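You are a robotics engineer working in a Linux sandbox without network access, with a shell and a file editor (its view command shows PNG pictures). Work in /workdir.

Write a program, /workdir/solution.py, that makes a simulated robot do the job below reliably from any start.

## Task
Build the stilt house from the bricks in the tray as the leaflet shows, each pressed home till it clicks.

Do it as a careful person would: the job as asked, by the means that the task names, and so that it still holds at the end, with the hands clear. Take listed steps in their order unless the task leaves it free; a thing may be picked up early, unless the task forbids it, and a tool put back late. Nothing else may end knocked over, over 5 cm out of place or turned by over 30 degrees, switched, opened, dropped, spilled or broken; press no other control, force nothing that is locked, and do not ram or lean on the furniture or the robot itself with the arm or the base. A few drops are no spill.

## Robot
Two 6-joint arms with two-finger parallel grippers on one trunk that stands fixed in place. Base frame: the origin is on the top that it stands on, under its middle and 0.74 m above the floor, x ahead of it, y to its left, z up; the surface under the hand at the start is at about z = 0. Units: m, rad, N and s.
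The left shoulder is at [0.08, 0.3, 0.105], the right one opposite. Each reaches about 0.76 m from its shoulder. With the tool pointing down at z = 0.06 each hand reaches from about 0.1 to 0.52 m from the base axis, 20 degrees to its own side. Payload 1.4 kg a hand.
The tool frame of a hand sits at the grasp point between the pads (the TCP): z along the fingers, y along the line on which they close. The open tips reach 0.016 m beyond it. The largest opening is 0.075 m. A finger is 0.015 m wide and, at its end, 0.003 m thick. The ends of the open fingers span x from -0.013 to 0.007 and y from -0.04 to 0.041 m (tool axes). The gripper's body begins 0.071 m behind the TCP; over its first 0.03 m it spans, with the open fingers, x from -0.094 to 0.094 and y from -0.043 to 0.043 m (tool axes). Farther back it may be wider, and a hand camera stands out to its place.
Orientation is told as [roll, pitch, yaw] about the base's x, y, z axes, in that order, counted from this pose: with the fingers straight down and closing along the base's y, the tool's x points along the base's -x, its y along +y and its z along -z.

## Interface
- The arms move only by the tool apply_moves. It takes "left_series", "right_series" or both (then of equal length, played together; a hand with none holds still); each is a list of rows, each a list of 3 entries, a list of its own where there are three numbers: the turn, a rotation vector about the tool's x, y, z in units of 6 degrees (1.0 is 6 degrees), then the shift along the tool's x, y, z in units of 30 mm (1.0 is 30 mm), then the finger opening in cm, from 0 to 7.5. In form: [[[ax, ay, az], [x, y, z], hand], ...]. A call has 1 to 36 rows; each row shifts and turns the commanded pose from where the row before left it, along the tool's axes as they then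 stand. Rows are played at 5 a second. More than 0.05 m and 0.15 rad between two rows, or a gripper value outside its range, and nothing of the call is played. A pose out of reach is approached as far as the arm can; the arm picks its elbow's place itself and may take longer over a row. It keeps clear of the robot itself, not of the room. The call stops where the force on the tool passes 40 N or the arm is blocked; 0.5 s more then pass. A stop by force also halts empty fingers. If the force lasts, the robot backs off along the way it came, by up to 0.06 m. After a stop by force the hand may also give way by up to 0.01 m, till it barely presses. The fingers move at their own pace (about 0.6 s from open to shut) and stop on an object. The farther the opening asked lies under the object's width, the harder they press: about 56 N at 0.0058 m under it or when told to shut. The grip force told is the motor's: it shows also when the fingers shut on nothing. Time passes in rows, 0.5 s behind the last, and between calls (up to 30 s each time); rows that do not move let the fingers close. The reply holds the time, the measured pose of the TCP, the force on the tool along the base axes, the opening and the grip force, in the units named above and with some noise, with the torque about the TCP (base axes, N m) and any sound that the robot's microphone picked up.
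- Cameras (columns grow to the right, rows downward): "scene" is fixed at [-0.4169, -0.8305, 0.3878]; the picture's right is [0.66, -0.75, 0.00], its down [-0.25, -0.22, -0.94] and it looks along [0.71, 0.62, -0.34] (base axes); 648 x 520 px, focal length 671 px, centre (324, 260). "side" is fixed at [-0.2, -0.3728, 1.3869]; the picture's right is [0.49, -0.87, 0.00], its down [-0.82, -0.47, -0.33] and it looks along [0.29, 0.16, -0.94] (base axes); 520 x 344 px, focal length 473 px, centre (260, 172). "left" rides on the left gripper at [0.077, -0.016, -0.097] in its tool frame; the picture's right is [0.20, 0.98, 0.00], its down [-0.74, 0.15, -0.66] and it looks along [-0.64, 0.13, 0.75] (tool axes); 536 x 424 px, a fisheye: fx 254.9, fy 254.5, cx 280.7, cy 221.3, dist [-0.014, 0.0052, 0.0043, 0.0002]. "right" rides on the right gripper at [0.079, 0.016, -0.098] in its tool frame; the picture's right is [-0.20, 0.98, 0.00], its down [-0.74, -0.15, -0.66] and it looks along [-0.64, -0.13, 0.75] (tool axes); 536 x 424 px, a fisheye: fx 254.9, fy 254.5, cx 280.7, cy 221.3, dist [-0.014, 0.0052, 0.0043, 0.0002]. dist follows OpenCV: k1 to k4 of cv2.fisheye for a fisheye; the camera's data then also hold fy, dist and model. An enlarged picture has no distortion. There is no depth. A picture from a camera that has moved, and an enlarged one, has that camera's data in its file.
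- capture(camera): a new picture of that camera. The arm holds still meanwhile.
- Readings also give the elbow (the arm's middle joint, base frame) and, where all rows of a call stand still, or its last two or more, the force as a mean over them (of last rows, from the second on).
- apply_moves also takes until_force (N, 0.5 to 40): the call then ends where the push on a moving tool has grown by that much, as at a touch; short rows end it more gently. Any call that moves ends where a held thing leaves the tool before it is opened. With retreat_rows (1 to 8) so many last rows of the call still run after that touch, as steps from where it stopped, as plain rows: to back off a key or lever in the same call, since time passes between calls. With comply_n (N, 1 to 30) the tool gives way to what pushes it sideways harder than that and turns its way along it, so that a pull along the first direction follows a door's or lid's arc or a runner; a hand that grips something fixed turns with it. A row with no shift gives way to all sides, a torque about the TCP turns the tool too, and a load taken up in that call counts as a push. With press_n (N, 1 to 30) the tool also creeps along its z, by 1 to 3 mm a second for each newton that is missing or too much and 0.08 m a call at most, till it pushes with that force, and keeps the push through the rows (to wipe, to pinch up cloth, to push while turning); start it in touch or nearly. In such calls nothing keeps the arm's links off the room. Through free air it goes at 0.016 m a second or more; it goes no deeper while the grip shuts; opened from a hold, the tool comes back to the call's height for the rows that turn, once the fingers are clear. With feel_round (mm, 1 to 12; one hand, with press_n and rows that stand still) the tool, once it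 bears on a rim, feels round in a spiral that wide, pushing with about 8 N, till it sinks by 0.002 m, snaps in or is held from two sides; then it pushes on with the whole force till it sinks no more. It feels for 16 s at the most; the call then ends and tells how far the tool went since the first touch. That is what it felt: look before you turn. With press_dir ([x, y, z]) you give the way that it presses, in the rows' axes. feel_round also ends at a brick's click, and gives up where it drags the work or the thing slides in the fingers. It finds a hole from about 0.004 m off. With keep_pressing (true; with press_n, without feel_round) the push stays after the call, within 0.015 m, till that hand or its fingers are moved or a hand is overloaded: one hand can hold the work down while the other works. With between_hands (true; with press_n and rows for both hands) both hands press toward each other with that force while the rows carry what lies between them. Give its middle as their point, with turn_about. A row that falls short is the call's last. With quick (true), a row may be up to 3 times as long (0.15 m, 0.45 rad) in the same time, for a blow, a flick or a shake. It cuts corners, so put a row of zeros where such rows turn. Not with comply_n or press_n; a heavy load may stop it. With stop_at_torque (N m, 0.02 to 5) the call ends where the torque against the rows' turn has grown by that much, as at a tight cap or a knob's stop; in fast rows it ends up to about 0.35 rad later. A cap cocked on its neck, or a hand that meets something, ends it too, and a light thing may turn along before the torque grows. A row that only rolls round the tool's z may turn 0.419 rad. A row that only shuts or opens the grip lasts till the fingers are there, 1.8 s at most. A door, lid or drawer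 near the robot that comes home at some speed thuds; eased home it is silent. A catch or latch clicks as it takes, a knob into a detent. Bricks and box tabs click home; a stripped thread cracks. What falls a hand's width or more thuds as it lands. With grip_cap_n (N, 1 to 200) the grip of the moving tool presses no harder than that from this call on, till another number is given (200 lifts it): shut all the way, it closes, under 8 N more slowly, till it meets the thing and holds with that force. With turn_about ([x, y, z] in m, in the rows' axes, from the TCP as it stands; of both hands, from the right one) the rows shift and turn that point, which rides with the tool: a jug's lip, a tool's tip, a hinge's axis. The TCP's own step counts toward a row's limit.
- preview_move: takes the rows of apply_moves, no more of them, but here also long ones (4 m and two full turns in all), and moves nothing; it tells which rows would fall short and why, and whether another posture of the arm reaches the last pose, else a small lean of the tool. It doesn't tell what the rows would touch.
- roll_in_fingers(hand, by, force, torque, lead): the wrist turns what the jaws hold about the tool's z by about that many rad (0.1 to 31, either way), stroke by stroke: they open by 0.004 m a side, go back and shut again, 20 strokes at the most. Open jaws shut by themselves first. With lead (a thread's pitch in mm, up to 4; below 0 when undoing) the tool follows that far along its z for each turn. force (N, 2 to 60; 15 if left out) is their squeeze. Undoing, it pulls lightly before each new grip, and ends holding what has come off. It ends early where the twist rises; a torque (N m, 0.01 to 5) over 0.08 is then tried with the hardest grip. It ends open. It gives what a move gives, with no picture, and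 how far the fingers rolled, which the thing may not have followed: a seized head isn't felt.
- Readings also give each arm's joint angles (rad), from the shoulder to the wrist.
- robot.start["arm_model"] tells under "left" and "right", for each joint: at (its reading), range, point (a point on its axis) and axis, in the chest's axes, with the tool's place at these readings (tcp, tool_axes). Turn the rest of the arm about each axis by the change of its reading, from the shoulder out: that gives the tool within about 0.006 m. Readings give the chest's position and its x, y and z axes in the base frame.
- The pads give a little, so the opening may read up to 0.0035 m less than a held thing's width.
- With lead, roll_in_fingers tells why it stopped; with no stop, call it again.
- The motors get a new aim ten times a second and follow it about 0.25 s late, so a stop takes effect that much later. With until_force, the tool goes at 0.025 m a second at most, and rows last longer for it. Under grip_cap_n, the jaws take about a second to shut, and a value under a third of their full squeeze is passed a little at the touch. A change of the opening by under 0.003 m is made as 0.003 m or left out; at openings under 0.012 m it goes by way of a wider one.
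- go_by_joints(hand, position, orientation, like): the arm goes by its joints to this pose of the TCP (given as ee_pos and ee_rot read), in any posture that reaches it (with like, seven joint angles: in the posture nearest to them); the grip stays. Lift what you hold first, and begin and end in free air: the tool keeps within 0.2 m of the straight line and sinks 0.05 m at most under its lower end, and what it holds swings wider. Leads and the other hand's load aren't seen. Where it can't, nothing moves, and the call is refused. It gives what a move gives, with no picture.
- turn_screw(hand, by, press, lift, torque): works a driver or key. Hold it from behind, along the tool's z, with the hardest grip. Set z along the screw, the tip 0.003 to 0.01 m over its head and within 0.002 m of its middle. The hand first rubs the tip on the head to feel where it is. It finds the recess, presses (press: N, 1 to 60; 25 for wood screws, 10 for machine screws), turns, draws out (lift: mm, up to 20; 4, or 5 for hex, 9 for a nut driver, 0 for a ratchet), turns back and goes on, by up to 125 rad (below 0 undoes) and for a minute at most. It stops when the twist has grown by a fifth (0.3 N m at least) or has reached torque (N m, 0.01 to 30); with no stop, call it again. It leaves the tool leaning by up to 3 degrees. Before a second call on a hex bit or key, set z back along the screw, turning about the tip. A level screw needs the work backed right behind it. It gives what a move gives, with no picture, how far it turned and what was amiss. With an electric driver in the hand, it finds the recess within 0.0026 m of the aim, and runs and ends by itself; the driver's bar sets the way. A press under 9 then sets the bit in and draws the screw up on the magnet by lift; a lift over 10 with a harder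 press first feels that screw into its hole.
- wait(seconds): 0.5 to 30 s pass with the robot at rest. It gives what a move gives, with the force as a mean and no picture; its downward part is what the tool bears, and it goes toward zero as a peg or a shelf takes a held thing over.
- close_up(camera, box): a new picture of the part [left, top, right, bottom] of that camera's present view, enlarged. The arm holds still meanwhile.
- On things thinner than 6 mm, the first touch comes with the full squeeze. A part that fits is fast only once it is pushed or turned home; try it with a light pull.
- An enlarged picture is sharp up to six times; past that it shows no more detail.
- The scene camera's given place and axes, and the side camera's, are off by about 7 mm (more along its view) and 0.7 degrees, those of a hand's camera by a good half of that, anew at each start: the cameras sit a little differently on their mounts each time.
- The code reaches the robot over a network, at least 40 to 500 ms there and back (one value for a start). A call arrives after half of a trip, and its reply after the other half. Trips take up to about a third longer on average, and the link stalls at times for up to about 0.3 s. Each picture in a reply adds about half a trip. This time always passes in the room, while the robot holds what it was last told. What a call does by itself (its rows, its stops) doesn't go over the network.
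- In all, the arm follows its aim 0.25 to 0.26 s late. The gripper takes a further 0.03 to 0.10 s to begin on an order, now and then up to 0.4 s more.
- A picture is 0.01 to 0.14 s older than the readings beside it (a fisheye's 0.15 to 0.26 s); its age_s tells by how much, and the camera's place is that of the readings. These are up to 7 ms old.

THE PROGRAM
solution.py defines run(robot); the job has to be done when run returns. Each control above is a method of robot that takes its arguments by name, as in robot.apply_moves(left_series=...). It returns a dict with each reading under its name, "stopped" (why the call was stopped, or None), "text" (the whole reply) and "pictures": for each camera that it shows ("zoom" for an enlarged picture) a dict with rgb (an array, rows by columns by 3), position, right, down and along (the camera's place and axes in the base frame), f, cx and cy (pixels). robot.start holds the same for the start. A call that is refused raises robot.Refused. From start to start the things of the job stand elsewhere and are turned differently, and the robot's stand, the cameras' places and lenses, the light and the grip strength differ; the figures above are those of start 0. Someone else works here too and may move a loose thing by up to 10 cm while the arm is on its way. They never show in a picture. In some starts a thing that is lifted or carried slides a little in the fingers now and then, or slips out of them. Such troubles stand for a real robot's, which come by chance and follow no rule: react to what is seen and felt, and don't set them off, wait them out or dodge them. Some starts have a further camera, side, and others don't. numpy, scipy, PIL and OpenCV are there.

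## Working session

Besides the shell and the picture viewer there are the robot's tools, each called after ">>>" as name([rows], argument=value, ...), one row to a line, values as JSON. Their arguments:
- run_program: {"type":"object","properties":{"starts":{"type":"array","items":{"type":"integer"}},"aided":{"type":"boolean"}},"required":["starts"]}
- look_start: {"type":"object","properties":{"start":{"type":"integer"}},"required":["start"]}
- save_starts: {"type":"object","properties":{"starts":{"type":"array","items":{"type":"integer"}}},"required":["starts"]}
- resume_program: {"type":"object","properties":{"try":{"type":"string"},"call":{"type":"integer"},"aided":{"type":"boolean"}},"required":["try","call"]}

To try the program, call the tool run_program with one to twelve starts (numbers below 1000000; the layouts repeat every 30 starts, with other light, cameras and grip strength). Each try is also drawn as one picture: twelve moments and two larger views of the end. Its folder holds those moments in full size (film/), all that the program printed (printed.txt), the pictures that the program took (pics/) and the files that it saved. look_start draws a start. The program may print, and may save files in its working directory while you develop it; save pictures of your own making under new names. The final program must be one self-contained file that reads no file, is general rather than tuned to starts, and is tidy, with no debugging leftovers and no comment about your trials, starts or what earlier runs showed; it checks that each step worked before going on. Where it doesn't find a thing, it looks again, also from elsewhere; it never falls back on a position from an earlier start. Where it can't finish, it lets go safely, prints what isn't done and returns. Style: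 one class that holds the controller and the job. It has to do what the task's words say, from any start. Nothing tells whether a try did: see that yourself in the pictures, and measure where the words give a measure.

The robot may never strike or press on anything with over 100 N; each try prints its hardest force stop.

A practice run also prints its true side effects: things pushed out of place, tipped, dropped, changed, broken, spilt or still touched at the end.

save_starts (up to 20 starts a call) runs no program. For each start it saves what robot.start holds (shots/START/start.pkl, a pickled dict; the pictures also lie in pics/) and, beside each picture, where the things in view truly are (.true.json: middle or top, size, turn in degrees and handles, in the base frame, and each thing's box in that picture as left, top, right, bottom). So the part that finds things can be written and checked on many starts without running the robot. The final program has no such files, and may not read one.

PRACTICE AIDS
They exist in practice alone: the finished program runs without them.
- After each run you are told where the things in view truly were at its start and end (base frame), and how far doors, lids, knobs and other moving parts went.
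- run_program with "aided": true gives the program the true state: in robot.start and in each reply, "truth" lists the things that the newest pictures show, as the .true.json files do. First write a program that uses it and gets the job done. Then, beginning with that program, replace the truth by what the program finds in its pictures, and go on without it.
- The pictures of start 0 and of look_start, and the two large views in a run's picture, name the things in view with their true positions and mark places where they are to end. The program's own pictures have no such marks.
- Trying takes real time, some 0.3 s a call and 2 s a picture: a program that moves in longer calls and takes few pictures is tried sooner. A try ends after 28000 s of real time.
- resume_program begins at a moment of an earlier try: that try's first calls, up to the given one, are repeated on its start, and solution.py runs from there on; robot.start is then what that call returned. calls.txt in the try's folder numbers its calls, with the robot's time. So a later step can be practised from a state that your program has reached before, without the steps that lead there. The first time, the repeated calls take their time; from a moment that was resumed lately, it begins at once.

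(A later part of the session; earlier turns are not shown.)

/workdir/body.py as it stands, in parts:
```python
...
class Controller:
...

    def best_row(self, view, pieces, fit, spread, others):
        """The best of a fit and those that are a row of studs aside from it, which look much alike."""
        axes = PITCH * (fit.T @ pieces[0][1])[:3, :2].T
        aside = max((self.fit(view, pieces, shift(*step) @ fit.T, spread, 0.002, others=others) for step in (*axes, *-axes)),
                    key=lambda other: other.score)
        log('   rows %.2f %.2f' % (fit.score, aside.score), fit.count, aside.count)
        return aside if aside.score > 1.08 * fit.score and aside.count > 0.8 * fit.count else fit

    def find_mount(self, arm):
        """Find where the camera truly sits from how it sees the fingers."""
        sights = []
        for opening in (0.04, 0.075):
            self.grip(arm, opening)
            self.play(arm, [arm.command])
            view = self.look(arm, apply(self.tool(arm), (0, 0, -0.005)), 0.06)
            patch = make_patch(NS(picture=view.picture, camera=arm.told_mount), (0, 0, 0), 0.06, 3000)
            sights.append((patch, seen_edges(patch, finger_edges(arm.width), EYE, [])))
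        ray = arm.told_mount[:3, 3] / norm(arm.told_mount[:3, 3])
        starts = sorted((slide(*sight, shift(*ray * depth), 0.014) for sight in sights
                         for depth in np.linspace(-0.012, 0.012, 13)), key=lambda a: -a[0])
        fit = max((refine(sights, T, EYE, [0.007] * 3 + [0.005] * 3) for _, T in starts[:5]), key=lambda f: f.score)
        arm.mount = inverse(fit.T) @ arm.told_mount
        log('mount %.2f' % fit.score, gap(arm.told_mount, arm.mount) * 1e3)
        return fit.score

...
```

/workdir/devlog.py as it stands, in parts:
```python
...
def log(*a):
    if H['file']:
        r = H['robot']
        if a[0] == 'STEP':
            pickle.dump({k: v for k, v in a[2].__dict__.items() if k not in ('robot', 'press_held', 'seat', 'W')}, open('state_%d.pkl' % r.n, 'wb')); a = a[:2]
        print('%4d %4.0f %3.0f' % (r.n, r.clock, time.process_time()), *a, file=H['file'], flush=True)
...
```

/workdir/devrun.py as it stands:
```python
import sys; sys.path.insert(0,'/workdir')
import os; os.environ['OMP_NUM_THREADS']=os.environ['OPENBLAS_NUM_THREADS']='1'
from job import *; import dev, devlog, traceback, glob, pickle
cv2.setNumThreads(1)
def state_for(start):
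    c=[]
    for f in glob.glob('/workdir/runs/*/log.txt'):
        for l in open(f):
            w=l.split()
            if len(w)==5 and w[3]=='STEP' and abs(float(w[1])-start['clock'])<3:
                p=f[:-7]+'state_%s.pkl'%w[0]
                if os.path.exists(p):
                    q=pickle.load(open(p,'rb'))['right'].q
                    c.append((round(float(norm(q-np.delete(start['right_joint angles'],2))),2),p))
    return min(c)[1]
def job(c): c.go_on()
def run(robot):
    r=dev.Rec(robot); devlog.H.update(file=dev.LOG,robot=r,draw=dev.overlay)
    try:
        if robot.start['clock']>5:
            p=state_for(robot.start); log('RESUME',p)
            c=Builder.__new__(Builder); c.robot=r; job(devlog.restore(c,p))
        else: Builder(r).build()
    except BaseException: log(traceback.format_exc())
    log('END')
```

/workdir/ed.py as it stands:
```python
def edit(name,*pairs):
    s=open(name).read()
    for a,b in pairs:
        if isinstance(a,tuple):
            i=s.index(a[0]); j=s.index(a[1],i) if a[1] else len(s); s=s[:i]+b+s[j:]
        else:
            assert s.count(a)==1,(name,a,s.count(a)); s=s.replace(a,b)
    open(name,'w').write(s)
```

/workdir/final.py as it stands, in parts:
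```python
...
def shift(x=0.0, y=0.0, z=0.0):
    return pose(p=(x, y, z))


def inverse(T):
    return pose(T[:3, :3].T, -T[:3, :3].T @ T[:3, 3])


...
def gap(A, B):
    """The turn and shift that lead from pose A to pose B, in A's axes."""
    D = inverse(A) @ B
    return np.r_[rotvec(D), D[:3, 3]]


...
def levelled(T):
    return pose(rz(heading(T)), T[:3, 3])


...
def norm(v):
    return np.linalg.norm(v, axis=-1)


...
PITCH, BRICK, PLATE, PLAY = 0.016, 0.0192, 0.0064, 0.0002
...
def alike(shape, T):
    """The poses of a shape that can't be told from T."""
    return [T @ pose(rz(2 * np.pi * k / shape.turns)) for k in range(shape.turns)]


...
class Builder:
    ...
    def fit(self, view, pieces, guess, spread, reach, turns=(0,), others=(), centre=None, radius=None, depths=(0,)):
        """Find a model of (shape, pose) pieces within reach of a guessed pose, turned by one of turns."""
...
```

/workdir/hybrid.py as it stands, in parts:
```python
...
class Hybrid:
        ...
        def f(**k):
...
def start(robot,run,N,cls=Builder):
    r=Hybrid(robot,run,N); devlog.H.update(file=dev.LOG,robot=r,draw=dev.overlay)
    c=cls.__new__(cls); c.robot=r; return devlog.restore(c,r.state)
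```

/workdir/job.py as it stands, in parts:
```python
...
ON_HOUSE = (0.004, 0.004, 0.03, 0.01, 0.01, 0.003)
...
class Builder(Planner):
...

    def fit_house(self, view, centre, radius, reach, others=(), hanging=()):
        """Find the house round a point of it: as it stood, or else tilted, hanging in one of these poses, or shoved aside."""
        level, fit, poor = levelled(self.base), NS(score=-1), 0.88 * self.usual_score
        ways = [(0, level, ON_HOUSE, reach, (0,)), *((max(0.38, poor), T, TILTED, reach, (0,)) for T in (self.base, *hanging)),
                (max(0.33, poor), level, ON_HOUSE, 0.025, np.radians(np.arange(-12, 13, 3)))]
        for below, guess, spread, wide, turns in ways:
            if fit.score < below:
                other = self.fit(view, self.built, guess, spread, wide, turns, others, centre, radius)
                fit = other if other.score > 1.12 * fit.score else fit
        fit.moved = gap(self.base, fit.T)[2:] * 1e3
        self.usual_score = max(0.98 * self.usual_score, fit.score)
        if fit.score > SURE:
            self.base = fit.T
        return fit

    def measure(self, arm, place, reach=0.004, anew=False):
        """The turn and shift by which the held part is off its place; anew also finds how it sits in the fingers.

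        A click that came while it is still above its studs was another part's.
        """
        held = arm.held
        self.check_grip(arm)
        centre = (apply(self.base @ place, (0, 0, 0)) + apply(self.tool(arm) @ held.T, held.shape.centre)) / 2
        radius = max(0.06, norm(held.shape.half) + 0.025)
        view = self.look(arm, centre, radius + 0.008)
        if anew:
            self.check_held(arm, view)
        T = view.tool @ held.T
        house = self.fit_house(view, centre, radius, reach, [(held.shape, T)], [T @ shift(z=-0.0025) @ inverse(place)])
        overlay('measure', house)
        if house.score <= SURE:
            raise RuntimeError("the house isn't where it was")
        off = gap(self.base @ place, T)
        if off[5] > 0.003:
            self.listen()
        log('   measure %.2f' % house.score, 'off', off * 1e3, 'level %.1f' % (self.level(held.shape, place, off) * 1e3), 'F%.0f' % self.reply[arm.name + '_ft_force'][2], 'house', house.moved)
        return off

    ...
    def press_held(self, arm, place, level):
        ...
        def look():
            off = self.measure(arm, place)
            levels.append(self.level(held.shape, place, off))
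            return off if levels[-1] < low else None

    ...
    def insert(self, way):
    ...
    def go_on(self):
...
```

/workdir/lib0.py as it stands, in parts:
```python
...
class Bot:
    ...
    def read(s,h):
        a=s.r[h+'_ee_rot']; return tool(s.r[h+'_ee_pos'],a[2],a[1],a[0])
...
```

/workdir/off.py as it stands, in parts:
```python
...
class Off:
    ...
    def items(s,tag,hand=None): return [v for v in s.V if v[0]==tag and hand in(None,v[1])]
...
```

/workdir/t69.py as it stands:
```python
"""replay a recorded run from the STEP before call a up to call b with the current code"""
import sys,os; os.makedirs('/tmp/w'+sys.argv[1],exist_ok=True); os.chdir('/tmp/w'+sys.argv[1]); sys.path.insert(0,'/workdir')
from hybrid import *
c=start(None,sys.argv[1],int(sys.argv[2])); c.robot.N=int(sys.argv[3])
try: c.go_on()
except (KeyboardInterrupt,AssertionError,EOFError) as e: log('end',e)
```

```bash
cd /workdir && cat > t70.py <<'E'
"""old control flow; the new fit_house runs beside the old one"""
import sys,os,time; os.makedirs('/tmp/w'+sys.argv[1],exist_ok=True); os.chdir('/tmp/w'+sys.argv[1]); sys.path.insert(0,'/workdir'); sys.path.insert(0,'/workdir/old44')
os.environ['OMP_NUM_THREADS']=os.environ['OPENBLAS_NUM_THREADS']='1'
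from hybrid import *; cv2.setNumThreads(1)
G=dict(globals()); exec(open('/workdir/job.py').read(),G); New=G['Builder']
TT=[0,0,0]
class X(Builder):
    place=None
    def measure(s,arm,place,*a,**k):
        s.place=place; return super().measure(arm,place,*a,**k)
    def fit_house(s,view,centre,radius,reach,others=()):
        base=s.base; t=time.process_time()
        new=New.fit_house(s,view,centre,radius,reach,others,[others[0][1]@shift(z=-.0025)@inverse(s.place)] if others else ())
        s.base=base; t1=time.process_time()
        old=super().fit_house(view,centre,radius,reach,others); TT[0]+=t1-t; TT[1]+=time.process_time()-t1; TT[2]+=1
        if norm(gap(old.T,new.T))>1e-6: print(sys.argv[1],s.robot.n,'old %.2f new %.2f'%(old.score,new.score),old.count,new.count,(gap(old.T,new.T)*1e3).round(1),flush=True)
        return old
import glob
first=min(int(f.split('_')[-1][:-4]) for f in glob.glob(f'/workdir/runs/{sys.argv[1]}/state_*.pkl'))
c=start(None,sys.argv[1],first,X); c.robot.N=int(sys.argv[2]); devlog.H['draw']=None
try: c.go_on()
except (KeyboardInterrupt,AssertionError,EOFError) as e: print('end',e)
print(sys.argv[1],c.robot.n,TT)
E
(python3 t70.py 044_start244 444; python3 t70.py 044_start258 999;  python3 t70.py 044_start269 999) & (python3 t70.py 044_start247 530; python3 t70.py 044_start268 999; python3 t70.py 044_start254 999); wait
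```

```text
044_start244 441 old 0.34 new 0.45 1227 1062 [ 1.  17.2 -2.9  0.1  2.7  8.7]
044_start244 443 old 0.25 new 0.44 1344 1038 [11.7 30.1 -2.1  0.2  9.2 33.2]
end 
044_start244 445 [11.871013545000004, 7.974893017000005, 70]
044_start247 530 old 0.20 new 0.35 1175 1082 [-6.7 -8.9  2.6  2.5  2.1  5.7]
end 
044_start247 531 [19.156959156, 13.55638622999998, 112]
All parts are in their places.
044_start258 588 [17.740533048, 11.567994274000005, 115]
All parts are in their places.
044_start268 604 [15.81948840100004, 11.390707189999977, 116]
All parts are in their places.
044_start269 636 [19.114608941, 11.720571506999999, 116]
All parts are in their places.
044_start254 640 [17.81887781200003, 11.953683467999959, 117]
```

```bash
cd /workdir && cat > t71.py <<'E'
import sys,os,time; os.chdir('/tmp/w'); sys.path.insert(0,'/workdir'); sys.path.insert(0,'/workdir/old44')
from hybrid import *
class X(Builder):
    def fit_house(s,view,centre,radius,reach,others=()):
        level=levelled(s.base); old=super().fit_house(view,centre,radius,reach,others)
        if s.robot.n>=516:
            wide=s.fit(view,s.built,level,ON_HOUSE,.025,np.radians(np.arange(-12,13,3)),others,centre,radius)
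            ax=PITCH*old.T[:3,:2].T
            rows=[s.fit(view,s.built,shift(*st)@old.T,ON_HOUSE,.003,(0,),others,centre,radius) for st in (*ax,*-ax)]
            print(s.robot.n,'%.2f %d'%(old.score,old.count),'wide %.2f'%wide.score,(gap(old.T,wide.T)[2:]*1e3).round(),['%.2f %d'%(r.score,r.count) for r in rows])
        return old
c=start(None,'044_start247',480,X); c.robot.N=540; devlog.H['draw']=None
try: c.go_on()
except KeyboardInterrupt: pass
E
python3 t71.py
```

```text
516 0.49 1256 wide 0.48 [ 0. -0. -0. -0.] ['0.43 1154', '0.23 1291', '0.37 1321', '0.20 1067']
518 0.49 1120 wide 0.50 [-0. -0.  0. -0.] ['0.44 1068', '0.23 1243', '0.34 1318', '0.18 912']
520 0.38 1206 wide 0.38 [-0.  0.  0.  0.] ['0.36 1013', '0.18 1201', '0.48 1222', '0.14 865']
522 0.38 1300 wide 0.38 [-0. -0. -0.  0.] ['0.36 1183', '0.18 1344', '0.49 1359', '0.19 1110']
524 0.36 1117 wide 0.36 [-0.  0.  0. -0.] ['0.35 1067', '0.18 1245', '0.50 1317', '0.19 1051']
526 0.36 1080 wide 0.36 [-1.  0. -0.  0.] ['0.35 1114', '0.19 1340', '0.50 1365', '0.18 1070']
528 0.36 1092 wide 0.36 [-1.  0.  0.  0.] ['0.34 1091', '0.18 1286', '0.49 1323', '0.20 1049']
530 0.20 1175 wide 0.17 [ -2. -15.   2.  -2.] ['0.33 1041', '0.12 1358', '0.48 1255', '0.18 1021']
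532 0.36 1109 wide 0.36 [-1.  0.  0.  0.] ['0.36 1062', '0.18 1241', '0.49 1286', '0.19 1033']
539 0.36 1563 wide 0.36 [-1.  0. -0.  0.] ['0.25 1100', '0.20 1839', '0.34 1826', '0.19 1143']
```

```bash
cd /workdir && cat > t72.py <<'E'
import sys,os,time; os.makedirs('/tmp/w'+sys.argv[1],exist_ok=True); os.chdir('/tmp/w'+sys.argv[1]); sys.path.insert(0,'/workdir'); sys.path.insert(0,'/workdir/old44')
os.environ['OMP_NUM_THREADS']=os.environ['OPENBLAS_NUM_THREADS']='1'
from hybrid import *; cv2.setNumThreads(1)
R={}; K=[0]
class X(Builder):
    def fit_house(s,view,centre,radius,reach,others=()):
        old=super().fit_house(view,centre,radius,reach,others); K[0]+=1
        if K[0]%3==0 or not others:
            ax=PITCH*old.T[:3,:2].T
            r=max((s.fit(view,s.built,shift(*st)@old.T,ON_HOUSE,.002,(0,),others,centre,radius) for st in (*ax,*-ax)),key=lambda f:f.score)
            R.setdefault((len(s.built),bool(others)),[]).append((round(r.score/old.score,2),round(r.count/old.count,2)))
        return old
import glob
first=min(int(f.split('_')[-1][:-4]) for f in glob.glob(f'/workdir/runs/{sys.argv[1]}/state_*.pkl'))
c=start(None,sys.argv[1],first,X); c.robot.N=999; devlog.H['draw']=None
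try: c.go_on()
except (KeyboardInterrupt,AssertionError,EOFError) as e: print('end',e)
for h in (True,False): print(sys.argv[1][-3:],'held' if h else 'glance',*['%d:%.2f/%.2f'%(k[0],*max(v)) for k,v in R.items() if k[1]==h])
E
(python3 t72.py 044_start258;  python3 t72.py 044_start269; python3 t72.py 044_start243) & (python3 t72.py 044_start268; python3 t72.py 044_start254; python3 t72.py 044_start267); wait
```

```text
All parts are in their places.
258 held 1:0.96/0.90 2:0.96/0.78 3:0.93/0.91 4:0.75/0.80 5:0.69/1.03 6:0.80/0.88 7:0.96/0.96 8:0.83/0.80 9:0.66/0.92 10:0.60/0.94 11:0.90/0.91 12:0.63/0.86 13:0.54/1.08 14:0.80/0.88 15:0.66/1.10
258 glance 2:0.83/0.76 3:0.80/0.71 4:0.78/0.82 5:0.70/0.84 6:0.72/0.92 7:0.79/0.87 8:0.81/0.63 9:0.77/0.82 10:0.63/0.87 11:0.61/0.86 12:0.68/0.74 13:0.64/0.84 14:0.56/0.88 15:0.70/0.88 16:0.68/0.97
All parts are in their places.
268 held 1:0.98/0.80 2:0.98/0.85 3:0.97/0.89 4:0.74/0.82 5:0.68/1.05 6:0.77/0.92 7:0.96/0.93 8:0.75/0.81 9:0.67/1.20 10:0.61/1.47 11:0.90/0.82 12:0.64/0.82 13:0.62/1.07 14:0.81/0.87 15:0.79/1.15
268 glance 2:0.83/0.79 3:0.85/0.76 4:0.83/0.85 5:0.69/0.86 6:0.70/0.90 7:0.82/0.83 8:0.79/0.62 9:0.64/0.88 10:0.63/0.85 11:0.65/0.90 12:0.71/0.72 13:0.66/0.75 14:0.64/0.72 15:0.71/0.90 16:0.65/0.79
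All parts are in their places.
269 held 1:0.97/0.88 2:0.96/0.90 3:0.90/0.87 4:0.89/0.89 5:0.71/1.05 6:0.82/0.92 7:0.99/0.79 8:0.83/0.84 9:0.75/0.90 10:0.61/1.35 11:0.65/1.02 12:0.62/1.37 13:0.57/0.97 14:0.75/0.88 15:0.74/0.91
269 glance 2:0.81/0.78 3:0.85/0.79 4:0.77/0.89 5:0.83/0.84 6:0.73/0.89 7:0.81/0.81 8:0.75/0.91 9:0.76/0.85 10:0.69/0.86 11:0.76/0.88 12:0.58/0.93 13:0.64/0.85 14:0.59/0.67 15:0.72/0.87 16:0.61/0.75
All parts are in their places.
254 held 1:0.97/0.88 2:0.97/0.83 3:0.95/0.90 4:0.74/0.88 5:0.71/0.95 6:0.75/0.80 7:0.93/0.95 8:0.84/0.81 9:0.67/0.85 10:0.69/0.79 11:0.88/0.92 12:0.67/0.83 13:0.56/1.04 14:0.81/0.86 15:0.68/0.75
254 glance 2:0.81/0.77 3:0.84/0.74 4:0.79/0.85 5:0.66/1.00 6:0.69/0.92 7:0.81/0.83 8:0.74/0.89 9:0.77/0.84 10:0.75/1.08 11:0.62/1.09 12:0.64/0.75 13:0.69/0.75 14:0.56/0.83 15:0.70/0.87 16:0.60/0.81
All parts are in their places.
243 held 1:0.95/0.89 2:0.94/0.77 3:0.94/0.89 4:0.74/0.84 5:0.73/0.95 6:0.79/0.90 7:0.92/0.95 8:0.84/0.81 9:0.68/0.91 10:0.64/1.03 11:0.92/0.87 12:0.69/0.86 13:0.65/0.96 14:0.82/0.86 15:0.74/0.93
243 glance 2:0.85/0.79 3:0.80/0.83 4:0.79/0.84 5:0.72/0.84 6:0.72/0.92 7:0.80/0.87 8:0.82/0.63 9:0.79/0.81 10:0.65/0.85 11:0.66/0.84 12:0.74/0.71 13:0.69/0.79 14:0.60/0.91 15:0.70/0.91 16:0.72/1.04
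All parts are in their places.
267 held 1:0.96/0.91 2:0.97/0.79 3:0.93/0.90 4:0.72/1.09 5:0.69/0.99 6:0.78/0.88 7:0.96/0.92 8:0.90/0.82 9:0.67/0.87 10:0.64/1.05 11:0.87/0.82 12:0.66/0.84 13:0.54/1.06 14:0.74/0.89 15:0.67/1.12
267 glance 2:0.83/0.79 3:0.82/0.75 4:0.76/0.84 5:0.66/0.92 6:0.70/0.90 7:0.79/0.83 8:0.80/0.61 9:0.83/0.81 10:0.66/0.87 11:0.76/0.79 12:0.73/0.71 13:0.65/0.78 14:0.56/0.72 15:0.66/0.91 16:0.68/1.02
```

```bash
cd /workdir && cat runs/04[2-4]*/log.txt | awk '$4=="rows"{n++; if($6>=$5 && $8>1.0*$7) print} END{print n}' | cut -c1-80 | tail -12
cat > e65.py <<'E'
from ed import edit
edit('body.py',
(('    def best_row(','    def find_mount('),'''    def best_row(self, view, pieces, fit, spread, others, centre=None, radius=None):
        """The best of a fit and those that are a row of studs aside from it, which look much alike."""
        axes = PITCH * (fit.T @ pieces[0][1])[:3, :2].T
        aside = max((self.fit(view, pieces, shift(*step) @ fit.T, spread, 0.002, (0,), others, centre, radius)
                     for step in (*axes, *-axes)), key=lambda other: other.score)
        log('   rows %.2f %.2f' % (fit.score, aside.score), fit.count, aside.count)
        margin = 1.01 if aside.count > 1.03 * fit.count else 1.08
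        return aside if aside.score > margin * fit.score and aside.count > 0.8 * fit.count else fit

'''))
edit('job.py',
('''        level, fit, poor = levelled(self.base), NS(score=-1), 0.88 * self.usual_score
''','''        level, fit, poor = levelled(self.base), NS(score=-1), 0.9 * self.usual_score * (not pressed)
'''),
('others=(), hanging=()):','others=(), hanging=(), pressed=False):'),
('''        fit.moved = gap''','''        if not pressed and (fit.score < poor or norm(gap(level, fit.T)[3:5]) > 0.0015):
            fit = self.best_row(view, self.built, fit, ON_HOUSE, others, centre, radius)
        fit.moved = gap'''),
('reach=0.004, anew=False):','reach=0.004, anew=False, pressed=False):'),
('[T @ shift(z=-0.0025) @ inverse(place)])','[T @ shift(z=-0.0025) @ inverse(place)], pressed)'),
('''            off = self.measure(arm, place)
            levels''','''            off = self.measure(arm, place, pressed=True)
            levels'''))
E
PYTHONPATH=. python3 e65.py && sed -i "s/^TT=\[0,0,0\]/exec(open('\/workdir\/body.py').read(),G); Builder.new_row=G['Controller'].best_row; TT=[0,0,0]/; s/        base=s.base; t=time.process_time()/        base=s.base; t=time.process_time(); s.best_row=s.new_row/; s/        s.base=base; t1=/        del s.best_row; s.base=base; t1=/" t70.py
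(python3 t70.py 044_start244 444; python3 t70.py 044_start255 999) & (python3 t70.py 044_start247 530; python3 t70.py 044_start267 999); wait
```

```text
 358  569  48    rows 0.36 0.50 682 696
 468  743  66    rows 0.14 0.16 2145 2169
 327  617  45    rows 0.38 0.51 682 697
 414  786  53    rows 0.37 0.37 456 457
567
044_start244 441 old 0.34 new 0.45 1227 1062 [ 1.  17.2 -2.9  0.1  2.7  8.7]
044_start244 443 old 0.25 new 0.44 1344 1038 [11.7 30.1 -2.1  0.2  9.2 33.2]
end 
044_start244 445 [25.10894631199999, 8.43076294500001, 70]
044_start247 520 old 0.38 new 0.48 1206 1223 [ -0.9  -0.6   2.6 -16.2  -0.1  -0.2]
044_start247 522 old 0.38 new 0.49 1300 1359 [ -2.   -1.9   1.5 -16.1  -0.1  -0.3]
044_start247 524 old 0.36 new 0.50 1117 1317 [ -0.9  -0.6   2.6 -16.2  -0.1  -0.3]
044_start247 526 old 0.36 new 0.50 1080 1366 [ -0.9   0.1   1.9 -16.2  -0.1  -0.2]
044_start247 528 old 0.36 new 0.49 1092 1323 [ -1.3  -0.4   1.7 -16.2  -0.1  -0.2]
044_start247 530 old 0.20 new 0.48 1175 1272 [ -5.7  -9.2   3.2 -13.6   2.    5.6]
end 
044_start247 531 [30.354049356999994, 15.228164732000003, 112]
044_start267 480 old 0.17 new 0.49 662 774 [-13.4 -46.4   0.7  -2.6  -4.9  10.5]
All parts are in their places.
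044_start255 683 [41.87423847000003, 16.838988519000008, 143]
All parts are in their places.
044_start267 686 [37.71397002699997, 13.943828284000004, 115]
```

```bash
cd /workdir && python3 build.py && cp final.py final_045.py && python3 -c "import final" && cp devrun.py solution.py; python3 t69.py 044_start264 408 545 2>&1 | tail -3; grep "PLAN\|end" /tmp/w044_start264/log.txt | tail -3 | cut -c1-160
```

```text
final.py 2120 lines
 527  803  23 PLAN beige ('beige', 'right', array([ 378.7, -390.1]), array([ 652.32, -294.36]), np.float64(5.5), 'lean 44')
 541  825  28 PLAN beige ('beige', 'right', array([ 350.02, -362.21]), array([ 653.67, -295.94]), np.float64(6.6), 'lean 44')
 546  835  29 end 
```

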